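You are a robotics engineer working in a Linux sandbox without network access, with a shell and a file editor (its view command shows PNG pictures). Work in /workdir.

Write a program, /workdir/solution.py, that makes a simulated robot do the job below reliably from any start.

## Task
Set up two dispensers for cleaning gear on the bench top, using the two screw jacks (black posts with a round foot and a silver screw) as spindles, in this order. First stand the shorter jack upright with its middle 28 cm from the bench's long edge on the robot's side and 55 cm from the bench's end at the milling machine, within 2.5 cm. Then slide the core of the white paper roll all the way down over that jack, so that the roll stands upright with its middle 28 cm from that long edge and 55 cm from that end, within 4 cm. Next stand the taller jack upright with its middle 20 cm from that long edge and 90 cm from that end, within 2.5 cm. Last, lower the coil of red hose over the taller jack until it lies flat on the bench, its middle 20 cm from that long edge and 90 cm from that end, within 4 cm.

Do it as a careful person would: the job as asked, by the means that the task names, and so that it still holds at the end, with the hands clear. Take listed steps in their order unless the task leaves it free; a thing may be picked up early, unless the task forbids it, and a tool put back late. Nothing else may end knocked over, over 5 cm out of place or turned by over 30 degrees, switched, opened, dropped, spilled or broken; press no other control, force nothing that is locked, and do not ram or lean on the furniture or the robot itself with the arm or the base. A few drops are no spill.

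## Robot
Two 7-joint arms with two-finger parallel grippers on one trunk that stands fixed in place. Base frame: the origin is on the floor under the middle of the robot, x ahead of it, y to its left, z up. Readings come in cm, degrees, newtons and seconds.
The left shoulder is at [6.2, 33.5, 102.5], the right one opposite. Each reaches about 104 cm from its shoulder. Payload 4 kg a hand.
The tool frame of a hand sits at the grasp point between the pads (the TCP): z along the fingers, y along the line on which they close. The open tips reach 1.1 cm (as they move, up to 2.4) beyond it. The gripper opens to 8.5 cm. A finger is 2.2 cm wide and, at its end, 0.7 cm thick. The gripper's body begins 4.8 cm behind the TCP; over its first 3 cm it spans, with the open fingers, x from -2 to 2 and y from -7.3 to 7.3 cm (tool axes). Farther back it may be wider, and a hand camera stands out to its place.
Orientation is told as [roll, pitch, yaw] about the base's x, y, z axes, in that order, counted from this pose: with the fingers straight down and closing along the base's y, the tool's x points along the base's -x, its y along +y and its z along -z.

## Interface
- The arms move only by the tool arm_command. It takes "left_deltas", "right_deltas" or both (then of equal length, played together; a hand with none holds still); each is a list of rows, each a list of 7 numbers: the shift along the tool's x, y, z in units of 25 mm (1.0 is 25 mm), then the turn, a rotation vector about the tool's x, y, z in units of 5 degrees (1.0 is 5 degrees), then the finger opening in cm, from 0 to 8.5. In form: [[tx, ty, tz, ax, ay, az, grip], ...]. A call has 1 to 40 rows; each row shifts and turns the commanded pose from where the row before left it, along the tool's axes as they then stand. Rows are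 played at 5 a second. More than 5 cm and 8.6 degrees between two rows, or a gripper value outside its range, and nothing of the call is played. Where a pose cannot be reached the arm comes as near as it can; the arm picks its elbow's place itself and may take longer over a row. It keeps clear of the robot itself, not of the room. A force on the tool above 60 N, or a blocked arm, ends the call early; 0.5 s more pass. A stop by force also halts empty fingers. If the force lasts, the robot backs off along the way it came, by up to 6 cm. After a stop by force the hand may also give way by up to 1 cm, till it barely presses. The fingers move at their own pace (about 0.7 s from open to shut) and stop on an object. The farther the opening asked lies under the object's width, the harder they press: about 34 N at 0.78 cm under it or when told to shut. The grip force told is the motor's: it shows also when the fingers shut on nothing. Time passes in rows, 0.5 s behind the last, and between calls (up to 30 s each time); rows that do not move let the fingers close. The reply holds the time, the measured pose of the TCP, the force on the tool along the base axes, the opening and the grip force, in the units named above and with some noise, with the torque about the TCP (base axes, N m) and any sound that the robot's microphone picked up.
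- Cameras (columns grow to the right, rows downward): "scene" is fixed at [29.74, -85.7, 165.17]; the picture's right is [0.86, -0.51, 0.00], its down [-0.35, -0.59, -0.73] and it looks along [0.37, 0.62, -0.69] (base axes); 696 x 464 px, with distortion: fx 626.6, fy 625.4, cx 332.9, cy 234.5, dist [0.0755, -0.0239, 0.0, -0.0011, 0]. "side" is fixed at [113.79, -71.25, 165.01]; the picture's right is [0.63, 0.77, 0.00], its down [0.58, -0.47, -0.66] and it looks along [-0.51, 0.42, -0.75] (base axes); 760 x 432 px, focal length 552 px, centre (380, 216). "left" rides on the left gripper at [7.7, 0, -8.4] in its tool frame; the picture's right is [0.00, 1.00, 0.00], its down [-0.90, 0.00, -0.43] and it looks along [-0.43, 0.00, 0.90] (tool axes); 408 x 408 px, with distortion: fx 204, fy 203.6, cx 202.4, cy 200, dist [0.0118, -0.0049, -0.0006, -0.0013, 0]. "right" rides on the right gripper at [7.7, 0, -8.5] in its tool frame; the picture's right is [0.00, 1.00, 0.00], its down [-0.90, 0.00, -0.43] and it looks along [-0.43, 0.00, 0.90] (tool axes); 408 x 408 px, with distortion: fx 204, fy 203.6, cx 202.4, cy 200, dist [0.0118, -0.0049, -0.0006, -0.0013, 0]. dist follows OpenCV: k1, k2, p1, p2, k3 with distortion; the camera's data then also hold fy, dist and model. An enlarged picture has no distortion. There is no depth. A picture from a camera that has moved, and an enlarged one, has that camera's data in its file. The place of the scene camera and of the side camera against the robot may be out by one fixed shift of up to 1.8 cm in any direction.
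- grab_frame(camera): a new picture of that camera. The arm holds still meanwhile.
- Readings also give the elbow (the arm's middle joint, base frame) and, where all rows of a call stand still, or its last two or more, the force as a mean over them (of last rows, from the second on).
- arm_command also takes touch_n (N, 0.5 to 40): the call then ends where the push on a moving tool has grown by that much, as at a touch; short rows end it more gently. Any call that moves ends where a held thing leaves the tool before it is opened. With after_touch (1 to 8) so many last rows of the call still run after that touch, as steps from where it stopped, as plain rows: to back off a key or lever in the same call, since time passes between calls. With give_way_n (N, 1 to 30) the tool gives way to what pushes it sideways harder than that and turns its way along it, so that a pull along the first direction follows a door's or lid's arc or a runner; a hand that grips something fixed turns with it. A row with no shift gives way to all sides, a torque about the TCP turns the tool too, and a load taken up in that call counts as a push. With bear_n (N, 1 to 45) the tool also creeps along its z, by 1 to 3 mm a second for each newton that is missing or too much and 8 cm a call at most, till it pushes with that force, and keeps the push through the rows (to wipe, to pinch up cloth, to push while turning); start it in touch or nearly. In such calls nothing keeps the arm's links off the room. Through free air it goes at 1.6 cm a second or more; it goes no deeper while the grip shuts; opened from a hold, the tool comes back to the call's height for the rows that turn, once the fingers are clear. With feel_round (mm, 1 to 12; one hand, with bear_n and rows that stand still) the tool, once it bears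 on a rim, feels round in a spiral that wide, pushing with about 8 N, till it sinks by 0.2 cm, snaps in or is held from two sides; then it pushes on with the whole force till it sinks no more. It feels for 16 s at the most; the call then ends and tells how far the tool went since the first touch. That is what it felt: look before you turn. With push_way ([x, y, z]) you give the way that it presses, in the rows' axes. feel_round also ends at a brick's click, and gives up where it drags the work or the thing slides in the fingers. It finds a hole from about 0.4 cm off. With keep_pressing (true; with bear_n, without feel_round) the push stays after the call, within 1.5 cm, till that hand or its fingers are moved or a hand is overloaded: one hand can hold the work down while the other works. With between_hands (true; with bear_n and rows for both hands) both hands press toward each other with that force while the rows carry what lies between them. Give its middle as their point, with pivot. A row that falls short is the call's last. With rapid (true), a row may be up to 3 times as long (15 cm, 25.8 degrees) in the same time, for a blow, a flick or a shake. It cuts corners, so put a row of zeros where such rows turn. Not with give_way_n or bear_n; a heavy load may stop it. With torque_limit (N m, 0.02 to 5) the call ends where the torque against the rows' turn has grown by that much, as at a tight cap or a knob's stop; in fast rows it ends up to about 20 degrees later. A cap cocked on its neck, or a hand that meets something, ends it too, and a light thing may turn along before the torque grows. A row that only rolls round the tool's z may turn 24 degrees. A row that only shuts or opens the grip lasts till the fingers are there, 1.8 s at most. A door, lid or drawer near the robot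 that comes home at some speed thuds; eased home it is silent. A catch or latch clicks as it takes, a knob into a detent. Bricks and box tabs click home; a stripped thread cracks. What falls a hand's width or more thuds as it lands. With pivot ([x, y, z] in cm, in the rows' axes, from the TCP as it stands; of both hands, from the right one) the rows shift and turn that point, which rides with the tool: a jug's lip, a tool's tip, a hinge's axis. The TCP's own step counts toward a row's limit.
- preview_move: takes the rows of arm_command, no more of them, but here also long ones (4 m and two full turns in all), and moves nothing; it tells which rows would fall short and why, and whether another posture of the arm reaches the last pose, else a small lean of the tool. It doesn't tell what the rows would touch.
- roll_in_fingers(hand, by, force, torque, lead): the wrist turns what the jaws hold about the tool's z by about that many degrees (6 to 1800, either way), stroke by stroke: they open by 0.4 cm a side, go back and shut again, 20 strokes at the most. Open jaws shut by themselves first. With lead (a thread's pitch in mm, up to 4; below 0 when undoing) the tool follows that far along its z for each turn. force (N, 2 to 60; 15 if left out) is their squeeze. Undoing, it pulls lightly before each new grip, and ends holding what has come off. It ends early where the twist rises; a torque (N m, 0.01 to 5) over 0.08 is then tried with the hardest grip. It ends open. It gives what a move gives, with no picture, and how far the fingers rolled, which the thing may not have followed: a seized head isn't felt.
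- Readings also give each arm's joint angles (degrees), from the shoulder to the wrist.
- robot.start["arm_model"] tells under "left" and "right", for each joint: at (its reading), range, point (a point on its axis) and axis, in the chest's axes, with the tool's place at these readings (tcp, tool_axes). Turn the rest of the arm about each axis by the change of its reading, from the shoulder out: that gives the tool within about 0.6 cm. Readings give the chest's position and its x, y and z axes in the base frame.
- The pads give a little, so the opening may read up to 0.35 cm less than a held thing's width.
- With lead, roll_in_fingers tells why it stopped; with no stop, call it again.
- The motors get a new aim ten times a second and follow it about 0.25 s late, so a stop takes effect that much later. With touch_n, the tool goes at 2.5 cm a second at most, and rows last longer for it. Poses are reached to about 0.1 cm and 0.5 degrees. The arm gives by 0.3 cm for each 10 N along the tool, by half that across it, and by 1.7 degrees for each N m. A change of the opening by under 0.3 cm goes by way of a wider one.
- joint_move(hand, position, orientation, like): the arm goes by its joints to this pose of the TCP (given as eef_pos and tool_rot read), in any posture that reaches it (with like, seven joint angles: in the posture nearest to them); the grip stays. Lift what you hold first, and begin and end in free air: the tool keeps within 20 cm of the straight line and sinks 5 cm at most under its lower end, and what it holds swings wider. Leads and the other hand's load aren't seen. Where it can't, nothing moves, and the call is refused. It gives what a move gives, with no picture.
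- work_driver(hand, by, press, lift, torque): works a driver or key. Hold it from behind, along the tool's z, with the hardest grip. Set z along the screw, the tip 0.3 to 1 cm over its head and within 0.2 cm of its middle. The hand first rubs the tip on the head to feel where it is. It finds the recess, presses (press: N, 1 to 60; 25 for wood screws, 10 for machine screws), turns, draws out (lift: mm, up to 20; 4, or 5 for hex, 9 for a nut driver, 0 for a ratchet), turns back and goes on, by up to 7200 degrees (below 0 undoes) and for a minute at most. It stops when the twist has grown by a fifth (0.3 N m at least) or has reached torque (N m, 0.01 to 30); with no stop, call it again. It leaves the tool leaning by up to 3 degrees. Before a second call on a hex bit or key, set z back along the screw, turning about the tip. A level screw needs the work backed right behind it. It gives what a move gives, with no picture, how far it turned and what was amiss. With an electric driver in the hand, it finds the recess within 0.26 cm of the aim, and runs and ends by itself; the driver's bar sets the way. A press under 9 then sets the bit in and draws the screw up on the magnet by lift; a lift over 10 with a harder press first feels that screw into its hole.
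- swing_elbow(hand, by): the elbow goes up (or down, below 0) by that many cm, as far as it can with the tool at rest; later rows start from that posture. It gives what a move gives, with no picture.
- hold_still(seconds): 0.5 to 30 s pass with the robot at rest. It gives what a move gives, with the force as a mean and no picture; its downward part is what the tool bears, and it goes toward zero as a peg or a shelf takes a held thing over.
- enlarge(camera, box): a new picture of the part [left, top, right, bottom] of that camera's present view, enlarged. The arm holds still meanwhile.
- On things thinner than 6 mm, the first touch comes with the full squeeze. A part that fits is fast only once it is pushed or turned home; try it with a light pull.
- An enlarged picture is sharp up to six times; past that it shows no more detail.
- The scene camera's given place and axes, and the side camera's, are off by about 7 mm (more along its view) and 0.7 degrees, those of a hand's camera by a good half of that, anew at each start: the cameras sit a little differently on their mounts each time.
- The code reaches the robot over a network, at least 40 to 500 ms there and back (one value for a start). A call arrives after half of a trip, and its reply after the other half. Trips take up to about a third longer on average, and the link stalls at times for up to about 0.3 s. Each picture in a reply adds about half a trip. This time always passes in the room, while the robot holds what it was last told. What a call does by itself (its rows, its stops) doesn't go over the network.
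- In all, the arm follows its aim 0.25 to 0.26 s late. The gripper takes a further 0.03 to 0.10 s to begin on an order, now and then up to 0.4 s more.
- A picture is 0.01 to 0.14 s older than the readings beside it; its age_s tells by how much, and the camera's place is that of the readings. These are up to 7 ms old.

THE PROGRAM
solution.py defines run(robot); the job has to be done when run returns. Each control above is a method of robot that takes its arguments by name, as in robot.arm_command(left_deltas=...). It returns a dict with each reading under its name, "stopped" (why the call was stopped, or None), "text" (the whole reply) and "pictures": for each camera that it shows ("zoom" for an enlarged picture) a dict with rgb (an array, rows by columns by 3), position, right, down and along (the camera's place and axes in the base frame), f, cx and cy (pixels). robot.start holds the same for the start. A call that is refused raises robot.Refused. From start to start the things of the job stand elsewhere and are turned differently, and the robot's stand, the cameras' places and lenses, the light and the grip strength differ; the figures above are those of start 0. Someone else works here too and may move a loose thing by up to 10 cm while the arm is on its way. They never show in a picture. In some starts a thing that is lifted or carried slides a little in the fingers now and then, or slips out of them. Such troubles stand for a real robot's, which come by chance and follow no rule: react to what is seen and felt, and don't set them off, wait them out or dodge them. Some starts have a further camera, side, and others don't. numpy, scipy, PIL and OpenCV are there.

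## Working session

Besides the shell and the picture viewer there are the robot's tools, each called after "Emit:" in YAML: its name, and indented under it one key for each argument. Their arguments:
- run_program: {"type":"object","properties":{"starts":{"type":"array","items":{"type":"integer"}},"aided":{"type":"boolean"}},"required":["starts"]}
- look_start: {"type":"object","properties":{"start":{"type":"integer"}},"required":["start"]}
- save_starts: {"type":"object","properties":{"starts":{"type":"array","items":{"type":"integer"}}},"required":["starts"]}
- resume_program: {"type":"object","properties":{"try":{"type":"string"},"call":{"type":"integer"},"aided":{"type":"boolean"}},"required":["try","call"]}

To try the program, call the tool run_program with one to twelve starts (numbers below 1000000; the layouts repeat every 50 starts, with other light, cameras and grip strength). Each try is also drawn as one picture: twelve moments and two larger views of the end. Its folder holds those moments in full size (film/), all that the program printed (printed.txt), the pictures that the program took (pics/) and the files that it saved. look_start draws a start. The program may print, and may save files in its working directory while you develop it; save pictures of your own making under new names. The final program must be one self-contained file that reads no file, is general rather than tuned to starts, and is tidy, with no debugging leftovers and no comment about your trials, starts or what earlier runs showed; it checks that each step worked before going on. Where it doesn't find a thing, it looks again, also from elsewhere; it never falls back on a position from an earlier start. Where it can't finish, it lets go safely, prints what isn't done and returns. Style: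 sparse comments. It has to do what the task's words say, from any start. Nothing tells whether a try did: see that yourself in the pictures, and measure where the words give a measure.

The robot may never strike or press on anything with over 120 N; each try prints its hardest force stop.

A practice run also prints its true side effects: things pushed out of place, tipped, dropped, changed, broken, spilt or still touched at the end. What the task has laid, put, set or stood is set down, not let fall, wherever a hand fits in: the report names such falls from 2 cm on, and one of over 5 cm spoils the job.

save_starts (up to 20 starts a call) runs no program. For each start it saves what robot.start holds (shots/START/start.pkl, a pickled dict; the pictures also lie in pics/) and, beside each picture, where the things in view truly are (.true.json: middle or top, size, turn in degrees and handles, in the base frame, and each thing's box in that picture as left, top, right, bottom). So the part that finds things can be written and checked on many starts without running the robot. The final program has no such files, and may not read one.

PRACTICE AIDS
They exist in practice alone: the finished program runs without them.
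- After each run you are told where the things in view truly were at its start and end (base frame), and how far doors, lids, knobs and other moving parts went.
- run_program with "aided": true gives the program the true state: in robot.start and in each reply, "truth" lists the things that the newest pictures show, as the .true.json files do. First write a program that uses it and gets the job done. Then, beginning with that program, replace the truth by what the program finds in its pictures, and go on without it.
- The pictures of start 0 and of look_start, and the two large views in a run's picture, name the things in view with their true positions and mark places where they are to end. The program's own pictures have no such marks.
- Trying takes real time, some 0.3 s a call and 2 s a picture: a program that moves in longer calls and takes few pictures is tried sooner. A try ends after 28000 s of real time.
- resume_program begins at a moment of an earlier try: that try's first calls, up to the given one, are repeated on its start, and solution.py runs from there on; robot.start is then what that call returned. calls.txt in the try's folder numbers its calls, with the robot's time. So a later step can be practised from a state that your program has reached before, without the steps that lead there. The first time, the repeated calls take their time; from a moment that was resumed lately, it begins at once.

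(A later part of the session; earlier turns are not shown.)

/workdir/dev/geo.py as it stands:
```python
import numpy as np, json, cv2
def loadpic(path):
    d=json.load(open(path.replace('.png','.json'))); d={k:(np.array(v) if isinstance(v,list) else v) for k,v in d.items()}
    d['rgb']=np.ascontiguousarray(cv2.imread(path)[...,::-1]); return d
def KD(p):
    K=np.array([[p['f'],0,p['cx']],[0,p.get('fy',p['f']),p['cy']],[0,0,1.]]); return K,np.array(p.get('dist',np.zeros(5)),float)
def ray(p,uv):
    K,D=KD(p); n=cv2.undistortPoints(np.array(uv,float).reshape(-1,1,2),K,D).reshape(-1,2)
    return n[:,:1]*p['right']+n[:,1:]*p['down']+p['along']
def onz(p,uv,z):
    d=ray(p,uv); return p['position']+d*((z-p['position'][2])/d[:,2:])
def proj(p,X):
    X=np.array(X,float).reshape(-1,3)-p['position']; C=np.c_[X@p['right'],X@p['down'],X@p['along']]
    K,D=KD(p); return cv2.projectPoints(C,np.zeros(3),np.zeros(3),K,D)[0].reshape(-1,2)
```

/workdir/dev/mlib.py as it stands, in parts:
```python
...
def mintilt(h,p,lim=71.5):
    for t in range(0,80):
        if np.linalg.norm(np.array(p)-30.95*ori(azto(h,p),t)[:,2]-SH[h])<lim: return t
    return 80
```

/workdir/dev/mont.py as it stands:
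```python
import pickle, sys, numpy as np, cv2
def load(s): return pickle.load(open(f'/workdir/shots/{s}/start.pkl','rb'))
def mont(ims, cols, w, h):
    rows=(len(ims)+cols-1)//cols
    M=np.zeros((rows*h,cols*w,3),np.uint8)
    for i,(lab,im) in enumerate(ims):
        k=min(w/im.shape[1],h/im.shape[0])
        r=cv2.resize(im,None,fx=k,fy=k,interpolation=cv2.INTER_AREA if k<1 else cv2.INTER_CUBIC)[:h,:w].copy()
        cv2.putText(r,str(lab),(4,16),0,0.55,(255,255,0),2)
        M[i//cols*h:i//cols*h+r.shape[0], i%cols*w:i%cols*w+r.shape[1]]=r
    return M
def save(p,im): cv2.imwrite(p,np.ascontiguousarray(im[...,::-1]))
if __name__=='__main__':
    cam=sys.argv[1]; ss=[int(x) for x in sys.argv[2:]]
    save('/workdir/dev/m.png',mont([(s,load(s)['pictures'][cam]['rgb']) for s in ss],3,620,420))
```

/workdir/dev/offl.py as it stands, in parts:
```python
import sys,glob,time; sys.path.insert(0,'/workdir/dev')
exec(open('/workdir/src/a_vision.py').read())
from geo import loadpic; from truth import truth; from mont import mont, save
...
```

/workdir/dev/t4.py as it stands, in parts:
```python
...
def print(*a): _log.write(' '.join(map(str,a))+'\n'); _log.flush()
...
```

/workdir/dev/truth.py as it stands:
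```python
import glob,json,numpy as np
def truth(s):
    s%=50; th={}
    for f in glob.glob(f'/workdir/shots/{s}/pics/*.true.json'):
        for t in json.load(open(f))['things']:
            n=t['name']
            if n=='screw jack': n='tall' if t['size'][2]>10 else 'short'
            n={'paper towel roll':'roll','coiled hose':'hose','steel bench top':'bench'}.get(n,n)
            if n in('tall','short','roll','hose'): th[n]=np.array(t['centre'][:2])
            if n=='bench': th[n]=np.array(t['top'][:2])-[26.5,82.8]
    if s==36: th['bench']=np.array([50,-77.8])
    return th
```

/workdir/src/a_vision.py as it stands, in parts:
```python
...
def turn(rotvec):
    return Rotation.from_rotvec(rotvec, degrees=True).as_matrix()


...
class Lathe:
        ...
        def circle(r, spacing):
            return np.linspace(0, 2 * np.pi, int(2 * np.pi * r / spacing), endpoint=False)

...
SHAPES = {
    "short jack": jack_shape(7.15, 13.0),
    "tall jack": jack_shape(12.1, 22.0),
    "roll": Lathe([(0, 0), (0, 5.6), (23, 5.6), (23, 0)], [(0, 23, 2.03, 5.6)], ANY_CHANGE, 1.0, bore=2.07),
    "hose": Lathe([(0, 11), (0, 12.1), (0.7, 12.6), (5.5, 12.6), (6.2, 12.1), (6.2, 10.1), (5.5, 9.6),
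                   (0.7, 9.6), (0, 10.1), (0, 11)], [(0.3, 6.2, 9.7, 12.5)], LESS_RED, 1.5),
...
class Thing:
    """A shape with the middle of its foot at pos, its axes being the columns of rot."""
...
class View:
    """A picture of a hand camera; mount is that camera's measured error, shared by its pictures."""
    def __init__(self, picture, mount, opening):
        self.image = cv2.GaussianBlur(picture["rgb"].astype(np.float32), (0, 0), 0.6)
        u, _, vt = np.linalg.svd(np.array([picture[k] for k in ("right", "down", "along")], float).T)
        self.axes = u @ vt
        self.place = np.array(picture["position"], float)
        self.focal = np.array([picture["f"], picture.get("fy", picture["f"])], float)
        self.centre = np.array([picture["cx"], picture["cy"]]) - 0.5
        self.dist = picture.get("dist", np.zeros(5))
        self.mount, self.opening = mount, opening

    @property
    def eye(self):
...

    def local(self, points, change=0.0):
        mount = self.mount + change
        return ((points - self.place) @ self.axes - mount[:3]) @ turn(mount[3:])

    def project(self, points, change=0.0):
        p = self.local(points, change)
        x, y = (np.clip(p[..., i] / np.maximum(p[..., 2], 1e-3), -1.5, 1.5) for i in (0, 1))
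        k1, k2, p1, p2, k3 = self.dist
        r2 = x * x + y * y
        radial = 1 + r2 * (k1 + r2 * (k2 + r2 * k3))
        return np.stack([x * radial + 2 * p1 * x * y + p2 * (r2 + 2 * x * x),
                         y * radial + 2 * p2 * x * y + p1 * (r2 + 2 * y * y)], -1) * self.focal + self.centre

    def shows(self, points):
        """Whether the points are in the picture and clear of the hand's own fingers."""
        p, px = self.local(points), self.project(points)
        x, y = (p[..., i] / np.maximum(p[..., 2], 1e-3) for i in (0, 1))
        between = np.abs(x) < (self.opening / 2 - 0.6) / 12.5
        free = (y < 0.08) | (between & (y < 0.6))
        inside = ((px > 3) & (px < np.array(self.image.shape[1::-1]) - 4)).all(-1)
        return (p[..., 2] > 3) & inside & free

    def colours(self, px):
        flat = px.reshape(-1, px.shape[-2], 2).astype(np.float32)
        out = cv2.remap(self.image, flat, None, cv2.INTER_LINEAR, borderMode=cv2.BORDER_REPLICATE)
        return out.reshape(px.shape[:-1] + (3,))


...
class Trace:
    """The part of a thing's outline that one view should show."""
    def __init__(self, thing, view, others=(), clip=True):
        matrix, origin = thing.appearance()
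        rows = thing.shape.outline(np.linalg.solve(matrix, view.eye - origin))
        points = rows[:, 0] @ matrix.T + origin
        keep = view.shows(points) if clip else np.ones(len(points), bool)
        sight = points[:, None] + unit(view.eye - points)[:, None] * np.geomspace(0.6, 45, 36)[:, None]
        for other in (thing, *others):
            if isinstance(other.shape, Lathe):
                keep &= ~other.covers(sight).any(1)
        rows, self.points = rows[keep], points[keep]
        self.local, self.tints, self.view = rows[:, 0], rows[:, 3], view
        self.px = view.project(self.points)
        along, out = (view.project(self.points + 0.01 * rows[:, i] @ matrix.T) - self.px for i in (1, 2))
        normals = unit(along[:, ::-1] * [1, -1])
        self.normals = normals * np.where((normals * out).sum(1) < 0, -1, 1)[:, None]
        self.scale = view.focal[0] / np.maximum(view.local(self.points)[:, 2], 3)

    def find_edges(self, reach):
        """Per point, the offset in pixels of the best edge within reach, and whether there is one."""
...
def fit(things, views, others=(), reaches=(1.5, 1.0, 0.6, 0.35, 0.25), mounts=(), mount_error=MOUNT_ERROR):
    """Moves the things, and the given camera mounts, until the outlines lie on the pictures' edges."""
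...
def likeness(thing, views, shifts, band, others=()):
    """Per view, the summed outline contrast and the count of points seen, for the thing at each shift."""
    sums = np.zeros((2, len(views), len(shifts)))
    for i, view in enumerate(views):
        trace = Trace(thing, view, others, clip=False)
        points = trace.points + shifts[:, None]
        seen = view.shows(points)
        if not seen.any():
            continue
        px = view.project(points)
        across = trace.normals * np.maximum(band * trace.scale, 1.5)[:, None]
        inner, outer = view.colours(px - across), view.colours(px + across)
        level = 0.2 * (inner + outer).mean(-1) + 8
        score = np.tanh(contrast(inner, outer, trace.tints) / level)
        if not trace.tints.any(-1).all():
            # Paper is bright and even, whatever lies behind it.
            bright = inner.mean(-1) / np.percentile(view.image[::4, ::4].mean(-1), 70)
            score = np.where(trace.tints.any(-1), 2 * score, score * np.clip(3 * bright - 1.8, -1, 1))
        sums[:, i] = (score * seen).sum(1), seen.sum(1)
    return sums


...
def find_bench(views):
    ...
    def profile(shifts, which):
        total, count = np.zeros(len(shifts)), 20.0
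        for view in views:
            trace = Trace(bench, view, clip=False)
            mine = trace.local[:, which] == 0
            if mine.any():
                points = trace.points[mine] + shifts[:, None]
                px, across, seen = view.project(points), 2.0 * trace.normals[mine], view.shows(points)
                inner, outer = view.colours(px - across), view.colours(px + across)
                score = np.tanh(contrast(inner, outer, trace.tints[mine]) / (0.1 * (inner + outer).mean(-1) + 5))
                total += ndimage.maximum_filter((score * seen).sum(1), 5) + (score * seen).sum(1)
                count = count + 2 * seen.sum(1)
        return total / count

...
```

View /workdir/start0/pics/000_scene.png

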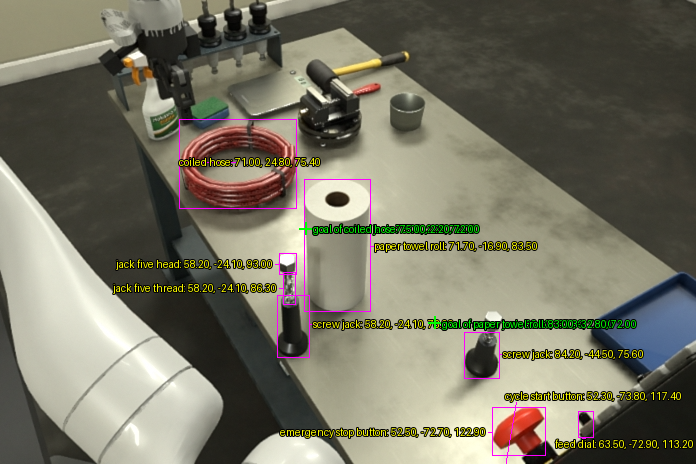

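View /workdir/dev/m.png

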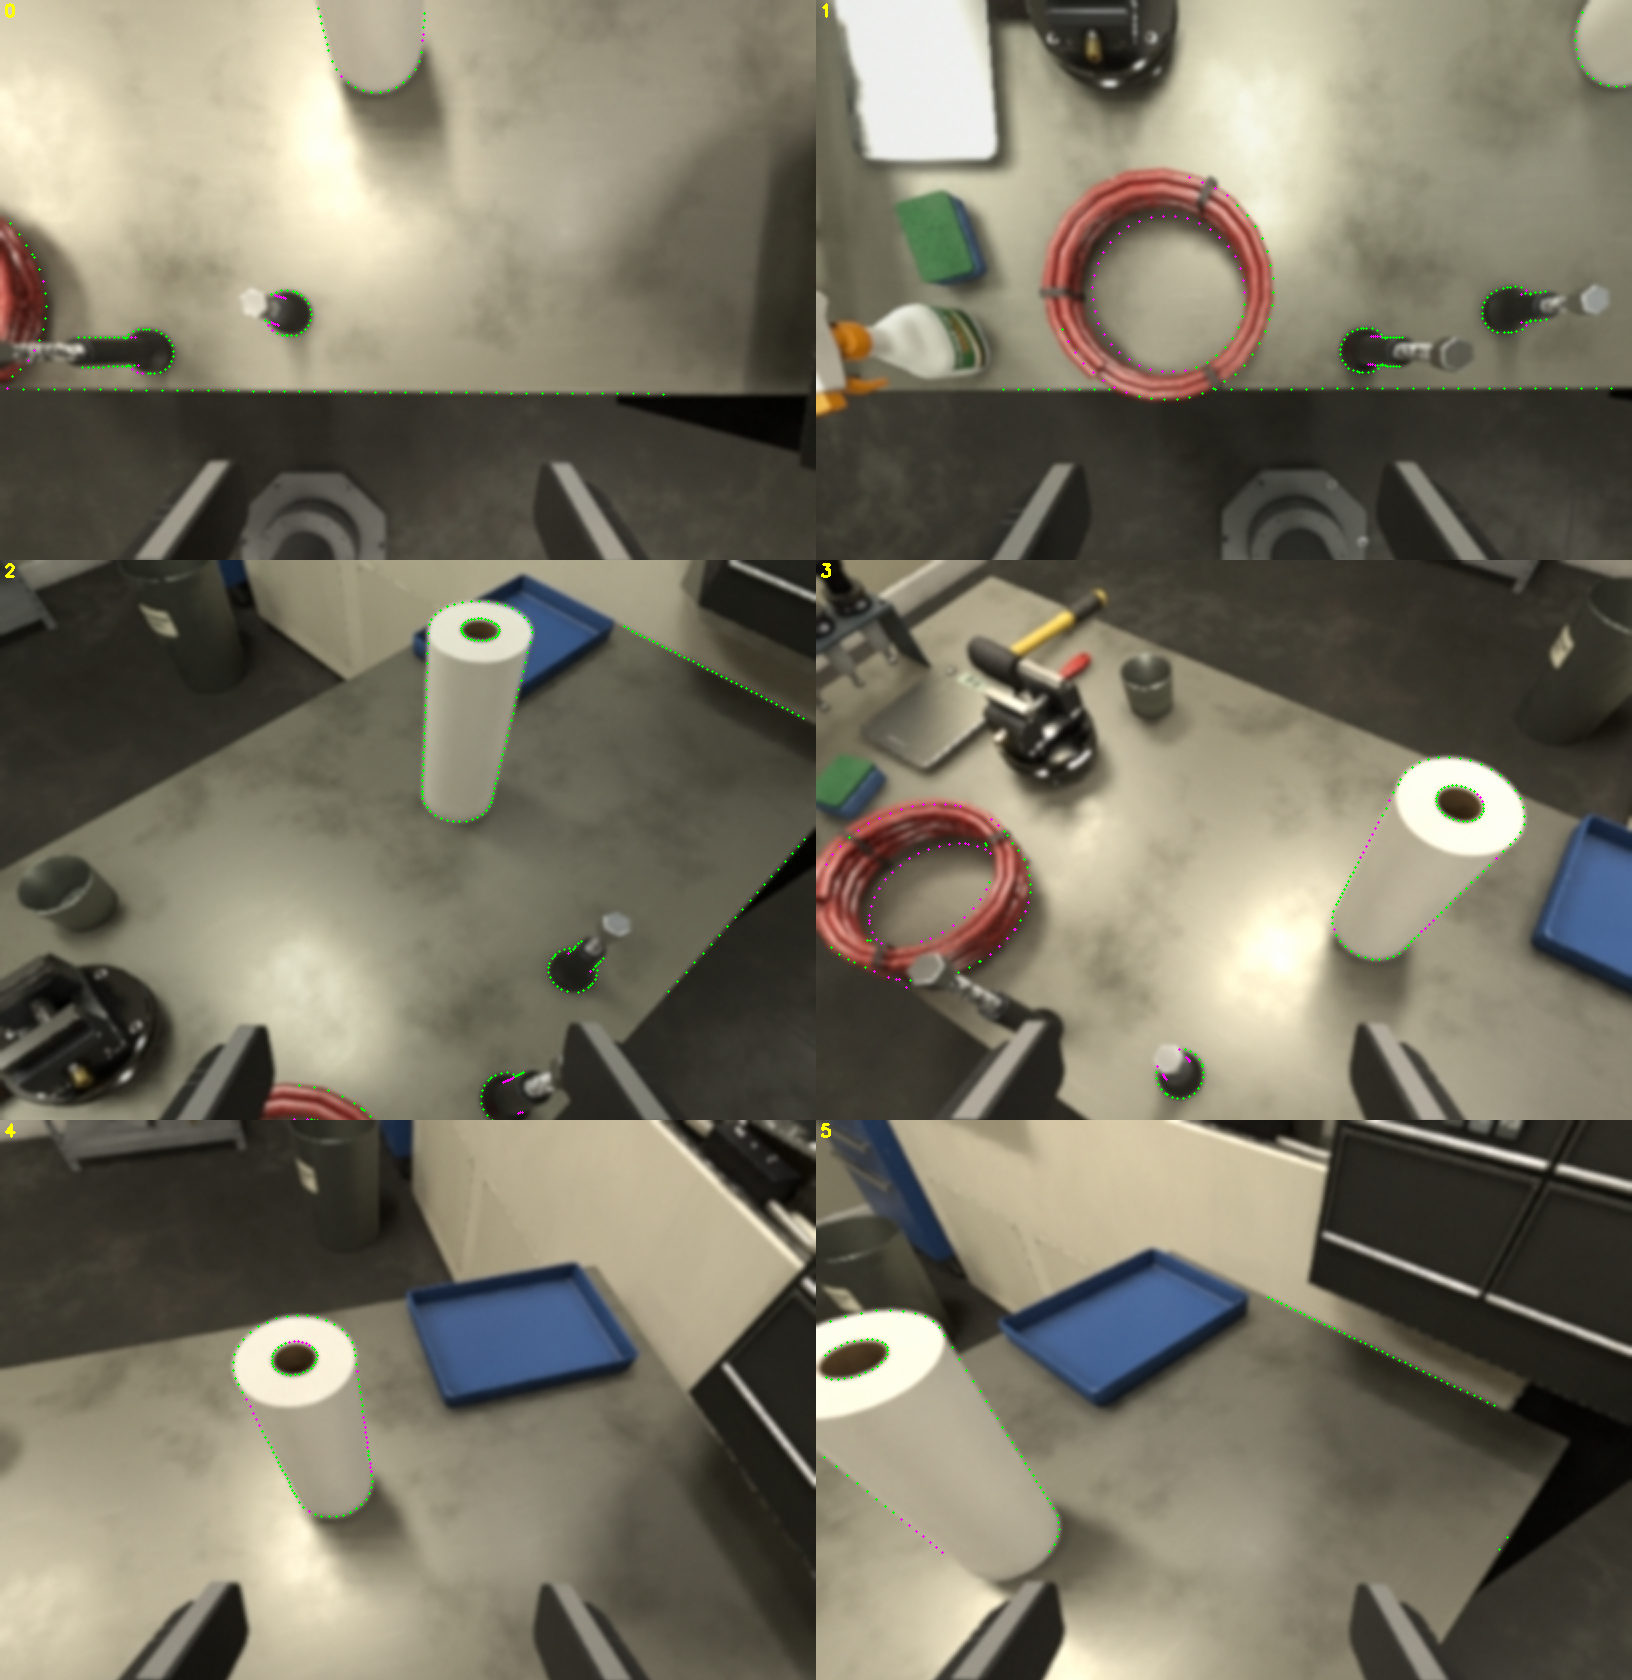

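```bash
cd /workdir && cat > dev/stat.py <<'E'
import sys; sys.path.insert(0,'dev')
from truth import *
exec(open('dev/mlib.py').read())
d=lambda a,b: np.linalg.norm(a-b)
for s in range(50):
    T=truth(s); G1=T['bench']+[28,55]; G2=T['bench']+[20,90]
    if len(T)<5: print(s,T.keys()); continue
    print(f"{s:2d} e{T['bench'][0]:.0f},{T['bench'][1]:.0f} S{T['short'].round().astype(int)} T{T['tall'].round().astype(int)} R{T['roll'].round().astype(int)} H{T['hose'].round().astype(int)} | S-T {d(T['short'],T['tall']):.0f} S-R {d(T['short'],T['roll']):.0f} T-R {d(T['tall'],T['roll']):.0f} T-H {d(T['tall'],T['hose']):.0f} R-H {d(T['roll'],T['hose']):.0f} | G1-R {d(G1,T['roll']):.0f} G1-T {d(G1,T['tall']):.0f} G2-H {d(G2,T['hose']):.0f} | tiltR {mintilt('right',np.r_[T['roll'],95])} L {mintilt('left',np.r_[T['roll'],95])}")
E
python3 dev/stat.py
```

```text
 0 e55,-88 S[ 84 -44] T[ 58 -24] R[ 72 -17] H[71 25] | S-T 33 S-R 30 T-R 15 T-H 51 R-H 42 | G1-R 20 G1-T 26 G2-H 23 | tiltR 1 L 27
 1 e50,-78 S[ 74 -33] T[ 57 -10] R[ 88 -11] H[68 32] | S-T 28 S-R 26 T-R 31 T-H 44 R-H 48 | G1-R 15 G1-T 24 G2-H 20 | tiltR 31 L 48
 2 e50,-83 S[ 63 -44] T[ 57 -17] R[ 87 -11] H[66 30] | S-T 28 S-R 41 T-R 30 T-H 48 R-H 46 | G1-R 19 G1-T 23 G2-H 23 | tiltR 29 L 46
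 3 e50,-78 S[ 70 -35] T[ 57 -10] R[ 89 -20] H[63 35] | S-T 28 S-R 24 T-R 33 T-H 45 R-H 60 | G1-R 11 G1-T 25 G2-H 24 | tiltR 29 L 61
 4 e55,-83 S[ 86 -34] T[84  2] R[ 78 -16] H[69 28] | S-T 36 S-R 19 T-R 19 T-H 30 R-H 45 | G1-R 12 G1-T 29 G2-H 21 | tiltR 12 L 37
 5 e50,-83 S[ 61 -18] T[60 -9] R[ 82 -15] H[68 31] | S-T 10 S-R 21 T-R 23 T-H 41 R-H 48 | G1-R 13 G1-T 27 G2-H 24 | tiltR 18 L 41
 6 e50,-78 S[ 71 -20] T[54 -7] R[67  6] H[63 34] | S-T 22 S-R 27 T-R 18 T-H 42 R-H 28 | G1-R 31 G1-T 29 G2-H 22 | tiltR 9 L 0
 7 e55,-83 S[ 66 -14] T[61  4] R[ 97 -25] H[68 30] | S-T 19 S-R 33 T-R 47 T-H 26 R-H 62 | G1-R 14 G1-T 39 G2-H 23 | tiltR 44 L 80
 8 e50,-83 S[ 68 -39] T[ 60 -17] R[90 -8] H[63 26] | S-T 23 S-R 38 T-R 31 T-H 43 R-H 44 | G1-R 23 G1-T 20 G2-H 20 | tiltR 37 L 49
 9 e50,-88 S[ 60 -30] T[58  5] R[73  4] H[69 26] | S-T 36 S-R 37 T-R 16 T-H 24 R-H 22 | G1-R 37 G1-T 43 G2-H 24 | tiltR 18 L 11
10 e55,-78 S[ 82 -31] T[ 58 -10] R[80 12] H[68 35] | S-T 32 S-R 44 T-R 31 T-H 46 R-H 26 | G1-R 35 G1-T 28 G2-H 24 | tiltR 36 L 18
11 e50,-78 S[ 68 -43] T[ 58 -12] R[79 -5] H[64 36] | S-T 32 S-R 40 T-R 22 T-H 49 R-H 44 | G1-R 18 G1-T 22 G2-H 25 | tiltR 20 L 28
12 e50,-83 S[ 70 -23] T[60 14] R[ 58 -11] H[68 32] | S-T 38 S-R 17 T-R 25 T-H 20 R-H 44 | G1-R 26 G1-T 45 G2-H 25 | tiltR 0 L 2
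13 e50,-78 S[ 63 -31] T[54 -4] R[69  0] H[65 30] | S-T 28 S-R 31 T-R 16 T-H 36 R-H 30 | G1-R 25 G1-T 31 G2-H 18 | tiltR 7 L 7
14 e50,-83 S[ 62 -32] T[ 58 -18] R[86 -9] H[63 29] | S-T 14 S-R 34 T-R 29 T-H 47 R-H 44 | G1-R 20 G1-T 22 G2-H 23 | tiltR 29 L 43
15 e50,-78 S[ 61 -26] T[58  6] R[74  2] H[60 36] | S-T 32 S-R 31 T-R 16 T-H 30 R-H 36 | G1-R 26 G1-T 35 G2-H 25 | tiltR 17 L 13
16 e50,-88 S[ 63 -44] T[55 -4] R[ 60 -19] H[66 26] | S-T 41 S-R 25 T-R 16 T-H 32 R-H 45 | G1-R 23 G1-T 37 G2-H 24 | tiltR 0 L 14
17 e50,-88 S[ 70 -32] T[ 56 -17] R[ 88 -17] H[62 24] | S-T 20 S-R 23 T-R 32 T-H 41 R-H 48 | G1-R 18 G1-T 27 G2-H 23 | tiltR 28 L 55
18 e50,-83 S[ 65 -27] T[54  6] R[ 68 -10] H[65 28] | S-T 34 S-R 18 T-R 21 T-H 24 R-H 37 | G1-R 21 G1-T 41 G2-H 21 | tiltR 0 L 15
19 e50,-83 S[ 63 -45] T[ 61 -14] R[75  8] H[68 32] | S-T 31 S-R 54 T-R 26 T-H 46 R-H 25 | G1-R 36 G1-T 22 G2-H 25 | tiltR 23 L 10
20 e50,-83 S[ 66 -22] T[56 10] R[ 97 -16] H[66 30] | S-T 33 S-R 32 T-R 49 T-H 22 R-H 55 | G1-R 22 G1-T 43 G2-H 23 | tiltR 47 L 80
21 e50,-83 S[ 69 -27] T[62 14] R[ 58 -14] H[62 32] | S-T 41 S-R 17 T-R 28 T-H 19 R-H 47 | G1-R 24 G1-T 45 G2-H 27 | tiltR 0 L 6
22 e55,-83 S[ 65 -26] T[59  8] R[ 82 -15] H[67 30] | S-T 35 S-R 21 T-R 33 T-H 24 R-H 48 | G1-R 13 G1-T 43 G2-H 24 | tiltR 20 L 42
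23 e50,-88 S[ 72 -41] T[ 57 -12] R[ 75 -18] H[62 22] | S-T 32 S-R 23 T-R 18 T-H 35 R-H 42 | G1-R 16 G1-T 29 G2-H 22 | tiltR 6 L 33
24 e55,-83 S[ 78 -41] T[ 59 -22] R[71 -3] H[73 32] | S-T 27 S-R 39 T-R 22 T-H 55 R-H 35 | G1-R 28 G1-T 25 G2-H 25 | tiltR 8 L 13
25 e50,-83 S[ 71 -42] T[53 -1] R[ 59 -15] H[62 35] | S-T 44 S-R 29 T-R 15 T-H 37 R-H 50 | G1-R 23 G1-T 36 G2-H 29 | tiltR 0 L 9
26 e50,-83 S[ 71 -30] T[58  4] R[ 84 -12] H[67 28] | S-T 37 S-R 22 T-R 31 T-H 25 R-H 44 | G1-R 17 G1-T 37 G2-H 21 | tiltR 24 L 43
27 e50,-83 S[ 59 -32] T[ 55 -18] R[82 -9] H[65 31] | S-T 14 S-R 32 T-R 28 T-H 50 R-H 44 | G1-R 19 G1-T 25 G2-H 24 | tiltR 22 L 36
28 e50,-83 S[ 66 -30] T[56  8] R[ 69 -15] H[64 28] | S-T 38 S-R 15 T-R 26 T-H 22 R-H 43 | G1-R 16 G1-T 42 G2-H 21 | tiltR 0 L 21
29 e50,-88 S[ 57 -41] T[53 -1] R[75 -7] H[67 24] | S-T 40 S-R 38 T-R 23 T-H 28 R-H 32 | G1-R 26 G1-T 41 G2-H 22 | tiltR 12 L 23
30 e55,-88 S[ 67 -36] T[58 -7] R[76 -4] H[68 22] | S-T 31 S-R 33 T-R 18 T-H 31 R-H 28 | G1-R 29 G1-T 36 G2-H 21 | tiltR 15 L 21
31 e55,-88 S[ 74 -28] T[ 61 -10] R[ 75 -10] H[70 26] | S-T 22 S-R 18 T-R 14 T-H 37 R-H 36 | G1-R 25 G1-T 32 G2-H 24 | tiltR 10 L 25
32 e55,-83 S[ 75 -41] T[ 66 -16] R[100 -19] H[69 34] | S-T 27 S-R 33 T-R 34 T-H 49 R-H 61 | G1-R 19 G1-T 21 G2-H 27 | tiltR 53 L 80
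33 e55,-88 S[ 71 -30] T[61  4] R[ 93 -21] H[66 26] | S-T 36 S-R 24 T-R 41 T-H 23 R-H 54 | G1-R 16 G1-T 43 G2-H 26 | tiltR 37 L 80
34 e50,-88 S[ 74 -48] T[ 53 -14] R[ 60 -28] H[62 31] | S-T 40 S-R 24 T-R 16 T-H 46 R-H 59 | G1-R 18 G1-T 31 G2-H 30 | tiltR 0 L 26
35 e50,-78 S[ 81 -34] T[57 -7] R[58 10] H[62 36] | S-T 36 S-R 50 T-R 18 T-H 43 R-H 26 | G1-R 39 G1-T 26 G2-H 25 | tiltR 1 L 0
36 e50,-78 S[ 73 -30] T[ 61 -12] R[80 10] H[65 37] | S-T 22 S-R 41 T-R 28 T-H 48 R-H 31 | G1-R 33 G1-T 20 G2-H 25 | tiltR 32 L 18
37 e50,-83 S[ 66 -25] T[63 -7] R[ 98 -14] H[62 35] | S-T 18 S-R 34 T-R 35 T-H 43 R-H 61 | G1-R 24 G1-T 25 G2-H 29 | tiltR 50 L 80
38 e50,-78 S[ 61 -10] T[55 -2] R[69  7] H[68 37] | S-T 10 S-R 20 T-R 17 T-H 41 R-H 30 | G1-R 32 G1-T 31 G2-H 25 | tiltR 13 L 1
39 e50,-83 S[ 69 -22] T[59 11] R[ 96 -22] H[68 32] | S-T 35 S-R 27 T-R 49 T-H 23 R-H 60 | G1-R 19 G1-T 43 G2-H 25 | tiltR 42 L 80
40 e50,-83 S[ 66 -42] T[55 -6] R[60  8] H[70 28] | S-T 38 S-R 51 T-R 15 T-H 38 R-H 23 | G1-R 40 G1-T 31 G2-H 21 | tiltR 1 L 0
41 e50,-83 S[ 65 -26] T[ 57 -17] R[ 86 -13] H[67 31] | S-T 12 S-R 25 T-R 29 T-H 49 R-H 47 | G1-R 17 G1-T 24 G2-H 24 | tiltR 26 L 45
42 e50,-83 S[ 66 -25] T[57  8] R[ 70 -11] H[69 28] | S-T 34 S-R 14 T-R 24 T-H 23 R-H 39 | G1-R 19 G1-T 42 G2-H 21 | tiltR 1 L 19
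43 e50,-83 S[ 74 -45] T[54 -8] R[ 82 -14] H[70 34] | S-T 43 S-R 32 T-R 29 T-H 44 R-H 49 | G1-R 14 G1-T 31 G2-H 26 | tiltR 20 L 41
44 e55,-83 S[ 83 -50] T[ 59 -25] R[ 88 -14] H[72 28] | S-T 35 S-R 36 T-R 31 T-H 55 R-H 45 | G1-R 15 G1-T 25 G2-H 21 | tiltR 29 L 51
45 e50,-78 S[ 74 -39] T[56 -1] R[68  5] H[64 33] | S-T 42 S-R 45 T-R 13 T-H 35 R-H 29 | G1-R 29 G1-T 31 G2-H 22 | tiltR 10 L 2
46 e50,-78 S[ 61 -13] T[53  7] R[70  6] H[69 33] | S-T 22 S-R 22 T-R 17 T-H 30 R-H 27 | G1-R 30 G1-T 39 G2-H 21 | tiltR 14 L 4
47 e50,-83 S[ 61 -40] T[ 55 -21] R[60 -4] H[67 28] | S-T 20 S-R 36 T-R 17 T-H 50 R-H 33 | G1-R 30 G1-T 24 G2-H 21 | tiltR 0 L 0
48 e50,-78 S[ 63 -19] T[56  7] R[92 -1] H[66 32] | S-T 27 S-R 34 T-R 36 T-H 26 R-H 42 | G1-R 26 G1-T 37 G2-H 20 | tiltR 45 L 46
49 e50,-83 S[ 60 -46] T[57 -2] R[ 58 -16] H[61 28] | S-T 44 S-R 30 T-R 15 T-H 30 R-H 44 | G1-R 23 G1-T 33 G2-H 22 | tiltR 0 L 8
```

```bash
cd /workdir && python3 -c "
import sys; sys.path.insert(0,'dev')
from mont import *
d=load(0); print(d['arm_model']['left']['range']); print(d.keys())
print(set(tuple(load(s)['chest position']) for s in range(0,50,5)))
ims=[]
for s in (0,3,8):
    p=load(s)['pictures']
    if 'side' in p: ims.append((s,p['side']['rgb']))
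import glob
ims+= [(f[-20:],cv2.imread(f)[...,::-1]) for f in sorted(glob.glob('runs/006*/pics/*side.png'))[1:3]]
save('dev/m.png',mont(ims[-2:]+ims[:2],2,760,432))
"; ls runs/006*/pics | tr '\n' ' '
```

```text
[[-175.0, 175.0], [-126.0, 126.0], [-175.0, 175.0], [2.0, 145.0], [-175.0, 175.0], [-117.0, 117.0], [-175.0, 175.0]]
dict_keys(['stopped', 'text', 't', 'left_eef_pos', 'left_tool_rot', 'left_ft_force', 'left_ft_torque', 'left_grip_width', 'left_finger_force', 'left_joint angles', 'left_elbow', 'right_eef_pos', 'right_tool_rot', 'right_ft_force', 'right_ft_torque', 'right_grip_width', 'right_finger_force', 'right_joint angles', 'right_elbow', 'chest position', 'chest axes', 'pictures', 'arm_model'])
{(-0.01, -0.0, 102.48), (0.0, 0.02, 102.48), (-0.02, -0.01, 102.48), (-0.01, -0.01, 102.48), (-0.01, -0.0, 102.49), (0.01, -0.0, 102.48), (0.01, 0.01, 102.48), (-0.01, 0.02, 102.48), (-0.0, 0.01, 102.48)}
000_left.json 000_left.png 000_right.json 000_right.png 000_scene.json 000_scene.png 000_side.json 000_side.png 007_right.json 007_right.png 008_left.json 008_left.png 010_right.json 010_right.png 012_right.json 012_right.png 018_right.json 018_right.png 026_scene.json 026_scene.png 028_right.json 028_right.png 033_right.json 033_right.png 035_right.json 035_right.png 036_scene.json 036_scene.png 039_scene.json 039_scene.png 040_zoom.json 040_zoom.png 045_scene.json 045_scene.png 046_right.json 046_right.png 047_side.json 047_side.png 050_scene.json 050_scene.png 055_scene.json 055_scene.png 057_left.json 057_left.png 063_left.json 063_left.png 071_scene.json 071_scene.png 073_left.json 073_left.png 081_scene.json 081_scene.png 082_left.json 082_left.png 087_scene.json 087_scene.png 094_scene.json 094_scene.png 
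```

View /workdir/dev/m.png

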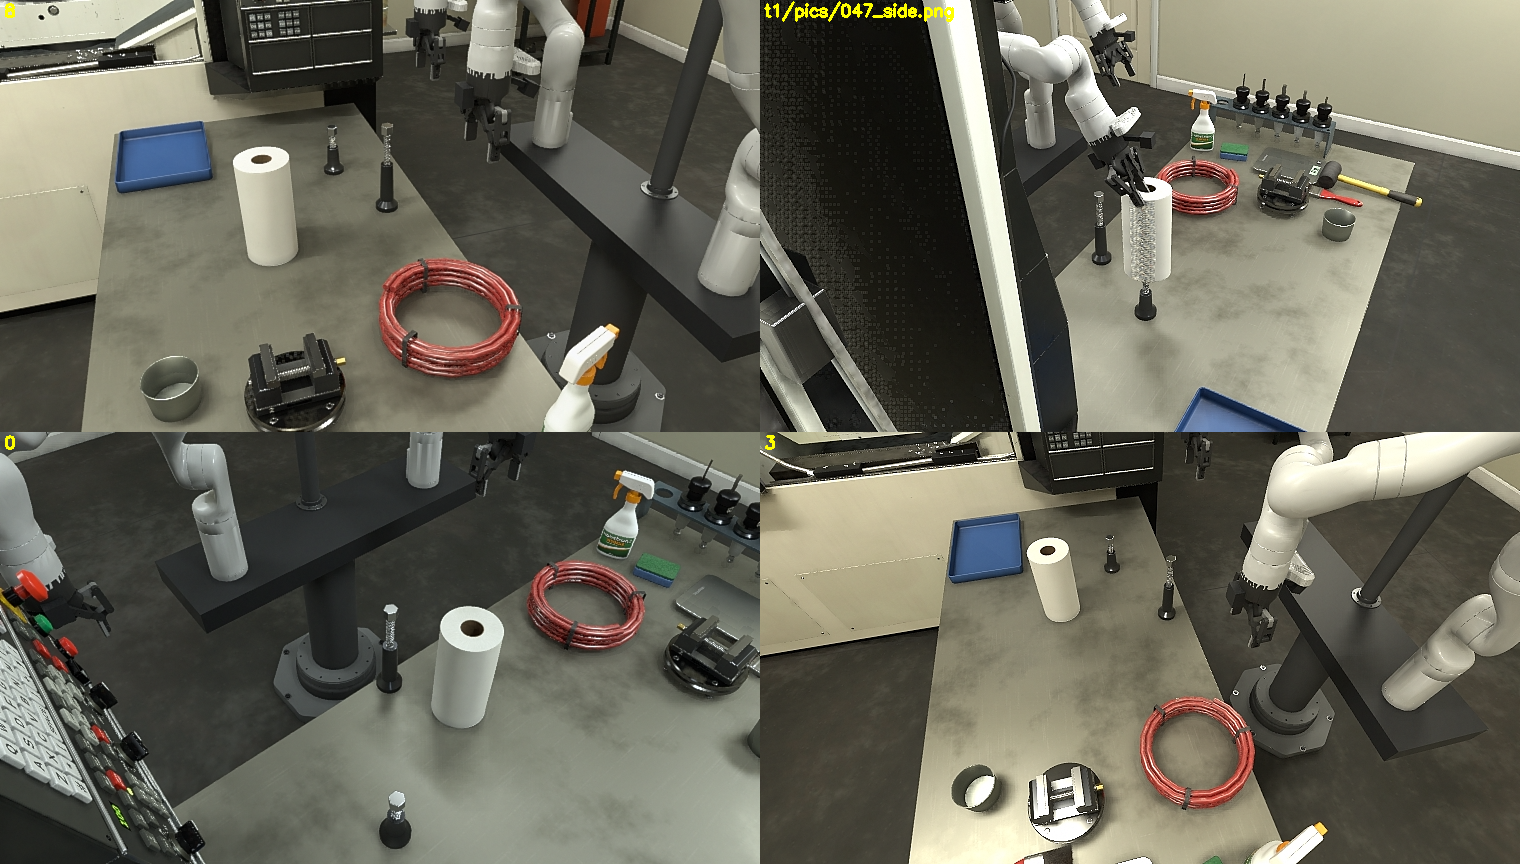

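```bash
cd /workdir && cat > /tmp/g.py <<'E'
import sys; sys.path.insert(0,'dev')
from mont import *; from geo import *
from scipy.spatial.transform import Rotation as Rot
ims=[]
S=[(0,s*4.7,.5,1.2) for s in(-1,1)]+[(0,s*5.3,-2,1.5) for s in(-1,1)]+[(0,s*5.3,z,2) for s in(-1,1) for z in(-5,-7.5)]+[(0,0,z,4.7) for z in(-10,-14,-18,-22,-26,-31)]+[(7.7,0,-10.5,3),(6,2.5,-18,3),(6,-2.5,-18,3)]
S=np.array(S)
for s in range(50):
    d=load(s)
    for c in('side','scene'):
        if c not in d['pictures']: continue
        p={k:(np.array(v) if isinstance(v,(list,tuple)) else v) for k,v in d['pictures'][c].items()}
        R=Rot.from_euler('xyz',d['left_tool_rot'],degrees=True).as_matrix()@np.diag([-1,1,-1])
        X=d['left_eef_pos']+S[:,:3]@R.T; px=proj(p,X); z=(X-p['position'])@p['along']
        H,W=p['rgb'].shape[:2]; m=px[[0,1,10]].mean(0)
        if z.min()>20 and 70<m[0]<W-70 and 90<m[1]<H-50 and len(ims)<8 and s%2==0:
            x0,y0=int(m[0]-70),int(m[1]-90); im=cv2.resize((p['rgb'][y0:y0+140,x0:x0+140]/255.)**.6*255,None,fx=3,fy=3,interpolation=cv2.INTER_CUBIC).clip(0,255).astype('uint8')
            for q,r,zz in zip(px,S[:,3],z): cv2.circle(im,tuple(((q-[x0,y0])*3).astype(int).tolist()),int(3*r*p['f']/zz),(0,255,0),1)
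            ims.append((f"{s} {np.round(d['left_tool_rot'])}",im))
save('dev/m.png',mont(ims,4,380,380))
E
python3 /tmp/g.py
```

```text
(no output)
```

View /workdir/dev/m.png

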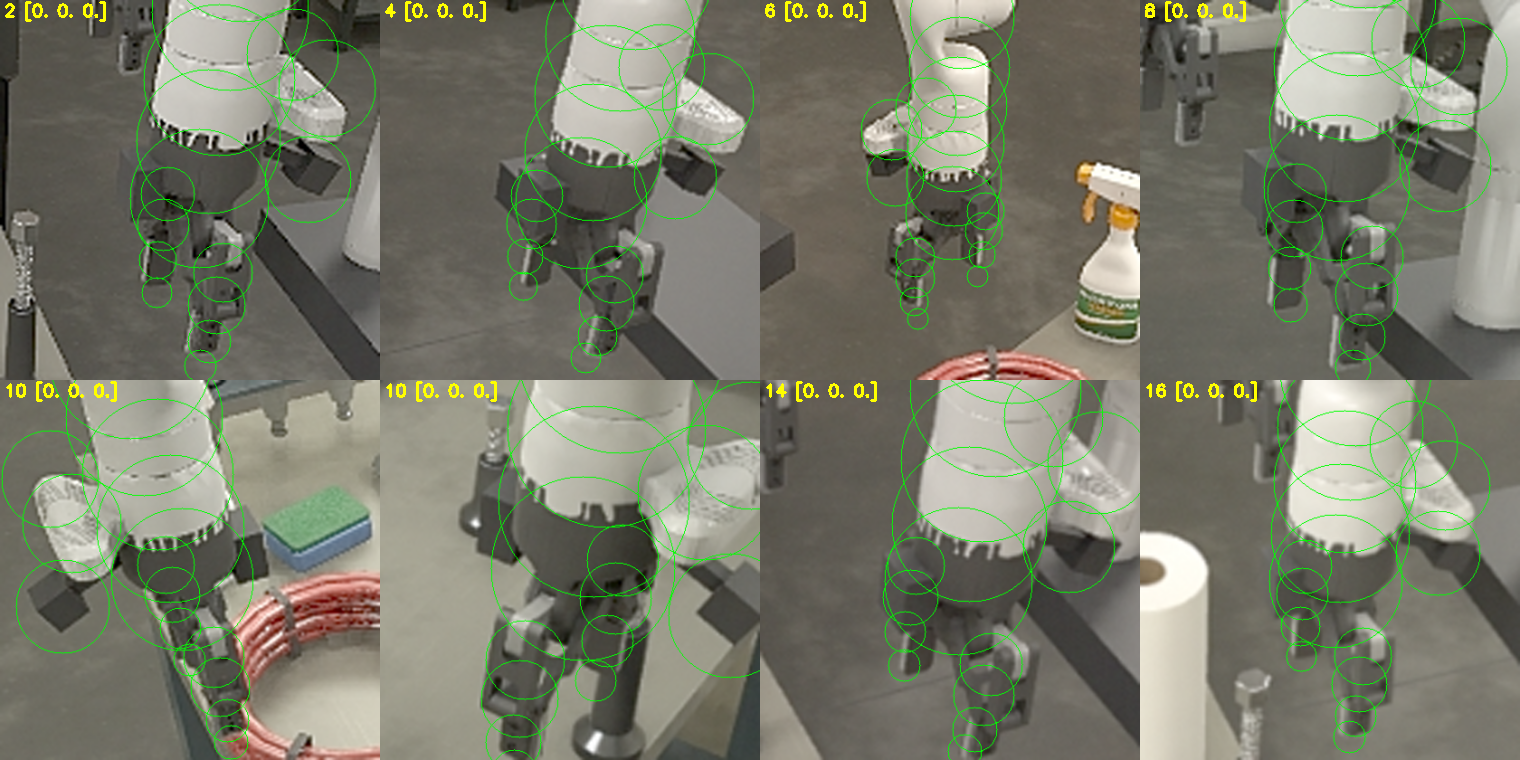

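```bash
cd /workdir && python3 - <<'E'
s=open('src/a_vision.py').read()
a=s.index("    def local(self, points, change=0.0):"); b=s.index("    def colours(self, px):")
s=s[:a]+'''    def local(self, points, change=0.0):
        mount = self.mount + change
        return (points - (self.place + self.axes @ mount[:3])) @ (self.axes @ turn(mount[3:]))

    def locate(self, points, change=0.0):
        """The points' pixels, and whether these are in the picture and clear of the hand's own fingers."""
        p = self.local(points, change)
        x, y = (np.clip(p[..., i] / np.maximum(p[..., 2], 1e-3), -1.5, 1.5) for i in (0, 1))
        k1, k2, p1, p2, k3 = self.dist
        r2 = x * x + y * y
        radial = 1 + r2 * (k1 + r2 * (k2 + r2 * k3))
        u = (x * radial + 2 * p1 * x * y + p2 * (r2 + 2 * x * x)) * self.focal[0] + self.centre[0]
        v = (y * radial + 2 * p2 * x * y + p1 * (r2 + 2 * y * y)) * self.focal[1] + self.centre[1]
        aside, half = np.abs(x) / np.maximum(0.43 + 0.9 * y, 0.1), self.opening / 2
        hidden = (y > 0.6) | ((y > 0.08) & (aside > (half - 0.4) / 8.8) & (aside < (half + 1 + 3 * y) / 6.6))
        inside = (u > 3) & (u < self.image.shape[1] - 4) & (v > 3) & (v < self.image.shape[0] - 4)
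        return np.stack([u, v], -1), (p[..., 2] > 3) & inside & ~hidden

    def project(self, points, change=0.0):
        return self.locate(points, change)[0]

'''+s[b:]
s=s.replace("keep = view.shows(points) if clip","keep = view.locate(points)[1] if clip")
s=s.replace('''        points = trace.points + shifts[:, None]
        seen = view.shows(points)
        if not seen.any():
            continue
        px = view.project(points)
''','''        px, seen = view.locate(trace.points + shifts[:, None])
        if not seen.any():
            continue
''')
s=s.replace('''                points = trace.points[mine] + shifts[:, None]
                px, across, seen = view.project(points), 2.0 * trace.normals[mine], view.shows(points)
''','''                px, seen = view.locate(trace.points[mine] + shifts[:, None])
                across = 2.0 * trace.normals[mine]
''')
s=s.replace('''        self.mount, self.opening = mount, opening
''','''        self.mount, self.opening = mount, opening
        self.white = np.percentile(self.image.mean(-1), 70)
''').replace("np.percentile(view.image[::4, ::4].mean(-1), 70)","view.white")
open('src/a_vision.py','w').write(s)
E
cat > /tmp/h.py <<'E'
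import sys; sys.argv=['x']; __name__='m'
exec(open('/workdir/dev/offl.py').read())
data=[]
for r in sorted(glob.glob('/workdir/runs/010*')+glob.glob('/workdir/runs/009*')):
    s=int(r.split('start')[1]); T=truth(s)
    mounts={h:np.zeros(6) for h in('left','right')}
    views=[View(loadpic(f),mounts[f.split('_')[-1][:-4]],8.5) for f in sorted(glob.glob(r+'/pics/*.png')) if '/000' not in f and 'zoom' not in f and ('left' in f or 'right' in f)]
    th={n:Thing(SHAPES[n],np.r_[T[n.split()[0]],72],freedom=[0]*7) for n in SHAPES}
    hose=th.pop('hose')
    bench=Thing(BenchTop,np.r_[T['bench'],72],freedom=(3,3,0,0,0,0,0))
    fit([bench,*th.values()],views,[hose],mounts=list(mounts.values()),reaches=(1.5,1,.6,.4,.25,.25))
    print(s,'bench',bench.pos[:2]-T['bench'],mounts['left'],mounts['right'])
    for t in [hose,*th.values()]:
      for v in views:
        tr=Trace(t,v,[o for o in [hose,*th.values()] if o is not t])
        if len(tr.px):
            e,f=tr.find_edges(1.2 if t is hose else .5); n=[k for k in SHAPES if SHAPES[k] is t.shape][0]
            for l,ee,ff,sc in zip(tr.local,e,f,tr.scale):
                data.append((n,round(l[2],1),round(np.hypot(l[0],l[1]),1),ee/sc if ff else np.nan))
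import collections
g=collections.defaultdict(list)
for n,h,r,e in data: g[(n,h if (n!='roll' or h in(0,23)) else 11,r)].append(e)
for k in sorted(g):
    e=np.array(g[k]); 
    if len(e)>25: print(k,len(e),f"found {np.mean(np.isfinite(e)):.2f} med {np.nanmedian(e):.2f} mad {np.nanmedian(abs(e-np.nanmedian(e))):.2f}")
E
python3 /tmp/h.py
```

```text
32 bench [0.44 0.44] [ 0.58  0.16 -0.23  0.21 -0.02  0.12] [-0.29 -0.18  0.04 -0.22  0.    0.03]
35 bench [0.49 0.39] [-0.12  0.19 -0.91 -0.03  0.04  0.18] [ 0.09 -0.14  1.12  0.01  0.13 -0.53]
7 bench [0.41 0.35] [-0.23  0.34  0.01 -0.16 -0.2   0.35] [ 0.33  0.19 -0.06 -0.08  0.01 -0.2 ]
9 bench [0.48 0.59] [-0.42  0.08  0.15 -0.43 -0.58  0.16] [-0.54 -0.01 -0.66  0.02 -0.   -0.07]
24 bench [0.52 0.69] [-0.49  0.05  0.79  0.21 -0.28 -0.13] [-0.09  0.08 -0.6  -0.26  0.16  0.46]
34 bench [0.63 0.27] [ 0.07 -0.27  0.23 -0.35 -0.11  0.38] [-0.08  0.06  0.83  0.56 -0.27  0.05]
46 bench [0.48 0.35] [-0.46 -0.01 -0.39  0.07 -0.11 -0.11] [ 0.26  0.04  1.04 -0.03 -0.08 -0.09]
7 bench [0.44 0.58] [-0.25  0.2  -0.06 -0.28 -0.2   0.39] [ 0.47  0.23 -0.03 -0.04 -0.15 -0.22]
('hose', np.float64(0.0), np.float64(10.1)) 102 found 0.30 med -0.99 mad 0.07
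('hose', np.float64(0.0), np.float64(12.1)) 70 found 0.94 med 0.07 mad 0.14
('hose', np.float64(0.7), np.float64(9.6)) 358 found 0.90 med -0.77 mad 0.18
('hose', np.float64(0.7), np.float64(12.6)) 182 found 0.96 med 0.12 mad 0.14
('hose', np.float64(4.7), np.float64(9.6)) 29 found 1.00 med -0.25 mad 0.20
('hose', np.float64(5.5), np.float64(9.6)) 117 found 0.97 med -0.50 mad 0.16
('hose', np.float64(5.5), np.float64(12.6)) 335 found 0.99 med 0.28 mad 0.11
('hose', np.float64(6.2), np.float64(10.1)) 54 found 1.00 med -0.70 mad 0.14
('hose', np.float64(6.2), np.float64(12.1)) 102 found 1.00 med 0.61 mad 0.25
('roll', np.float64(0.0), np.float64(5.6)) 455 found 0.95 med -0.05 mad 0.04
('roll', 11, np.float64(5.6)) 1184 found 0.90 med -0.03 mad 0.04
('roll', np.float64(23.0), np.float64(2.1)) 699 found 1.00 med 0.06 mad 0.05
('roll', np.float64(23.0), np.float64(5.6)) 410 found 0.99 med -0.03 mad 0.03
('short jack', np.float64(0.0), np.float64(2.8)) 323 found 1.00 med -0.05 mad 0.05
('short jack', np.float64(0.4), np.float64(2.8)) 61 found 1.00 med -0.07 mad 0.06
('short jack', np.float64(1.1), np.float64(2.8)) 60 found 1.00 med -0.08 mad 0.07
('short jack', np.float64(1.4), np.float64(2.8)) 305 found 0.98 med -0.14 mad 0.08
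('short jack', np.float64(3.0), np.float64(1.7)) 62 found 0.45 med -0.03 mad 0.11
('short jack', np.float64(3.8), np.float64(1.6)) 62 found 0.61 med -0.04 mad 0.08
('short jack', np.float64(4.5), np.float64(1.6)) 62 found 0.65 med -0.07 mad 0.07
('short jack', np.float64(5.3), np.float64(1.6)) 62 found 0.81 med -0.03 mad 0.12
('short jack', np.float64(6.0), np.float64(1.6)) 54 found 0.83 med 0.03 mad 0.14
('short jack', np.float64(6.8), np.float64(1.5)) 62 found 0.79 med -0.01 mad 0.06
('tall jack', np.float64(0.0), np.float64(2.8)) 275 found 1.00 med -0.01 mad 0.04
('tall jack', np.float64(0.4), np.float64(2.8)) 52 found 0.96 med -0.05 mad 0.06
('tall jack', np.float64(1.1), np.float64(2.8)) 50 found 0.98 med -0.05 mad 0.06
('tall jack', np.float64(1.4), np.float64(2.8)) 240 found 0.97 med -0.14 mad 0.07
('tall jack', np.float64(3.0), np.float64(1.7)) 53 found 0.53 med -0.41 mad 0.15
('tall jack', np.float64(3.7), np.float64(1.7)) 54 found 0.67 med -0.17 mad 0.34
('tall jack', np.float64(4.5), np.float64(1.7)) 53 found 0.75 med -0.16 mad 0.14
('tall jack', np.float64(5.2), np.float64(1.6)) 55 found 0.84 med -0.11 mad 0.09
('tall jack', np.float64(5.9), np.float64(1.6)) 56 found 0.84 med -0.11 mad 0.08
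('tall jack', np.float64(6.6), np.float64(1.6)) 56 found 0.91 med -0.11 mad 0.07
('tall jack', np.float64(7.4), np.float64(1.6)) 55 found 0.93 med -0.11 mad 0.06
('tall jack', np.float64(8.1), np.float64(1.6)) 53 found 0.96 med -0.10 mad 0.07
('tall jack', np.float64(8.8), np.float64(1.6)) 53 found 0.94 med -0.10 mad 0.06
('tall jack', np.float64(9.6), np.float64(1.6)) 53 found 0.96 med -0.07 mad 0.05
('tall jack', np.float64(10.3), np.float64(1.5)) 52 found 0.96 med -0.07 mad 0.06
('tall jack', np.float64(11.0), np.float64(1.5)) 50 found 0.94 med -0.07 mad 0.06
('tall jack', np.float64(11.7), np.float64(1.5)) 48 found 0.90 med -0.08 mad 0.07
```

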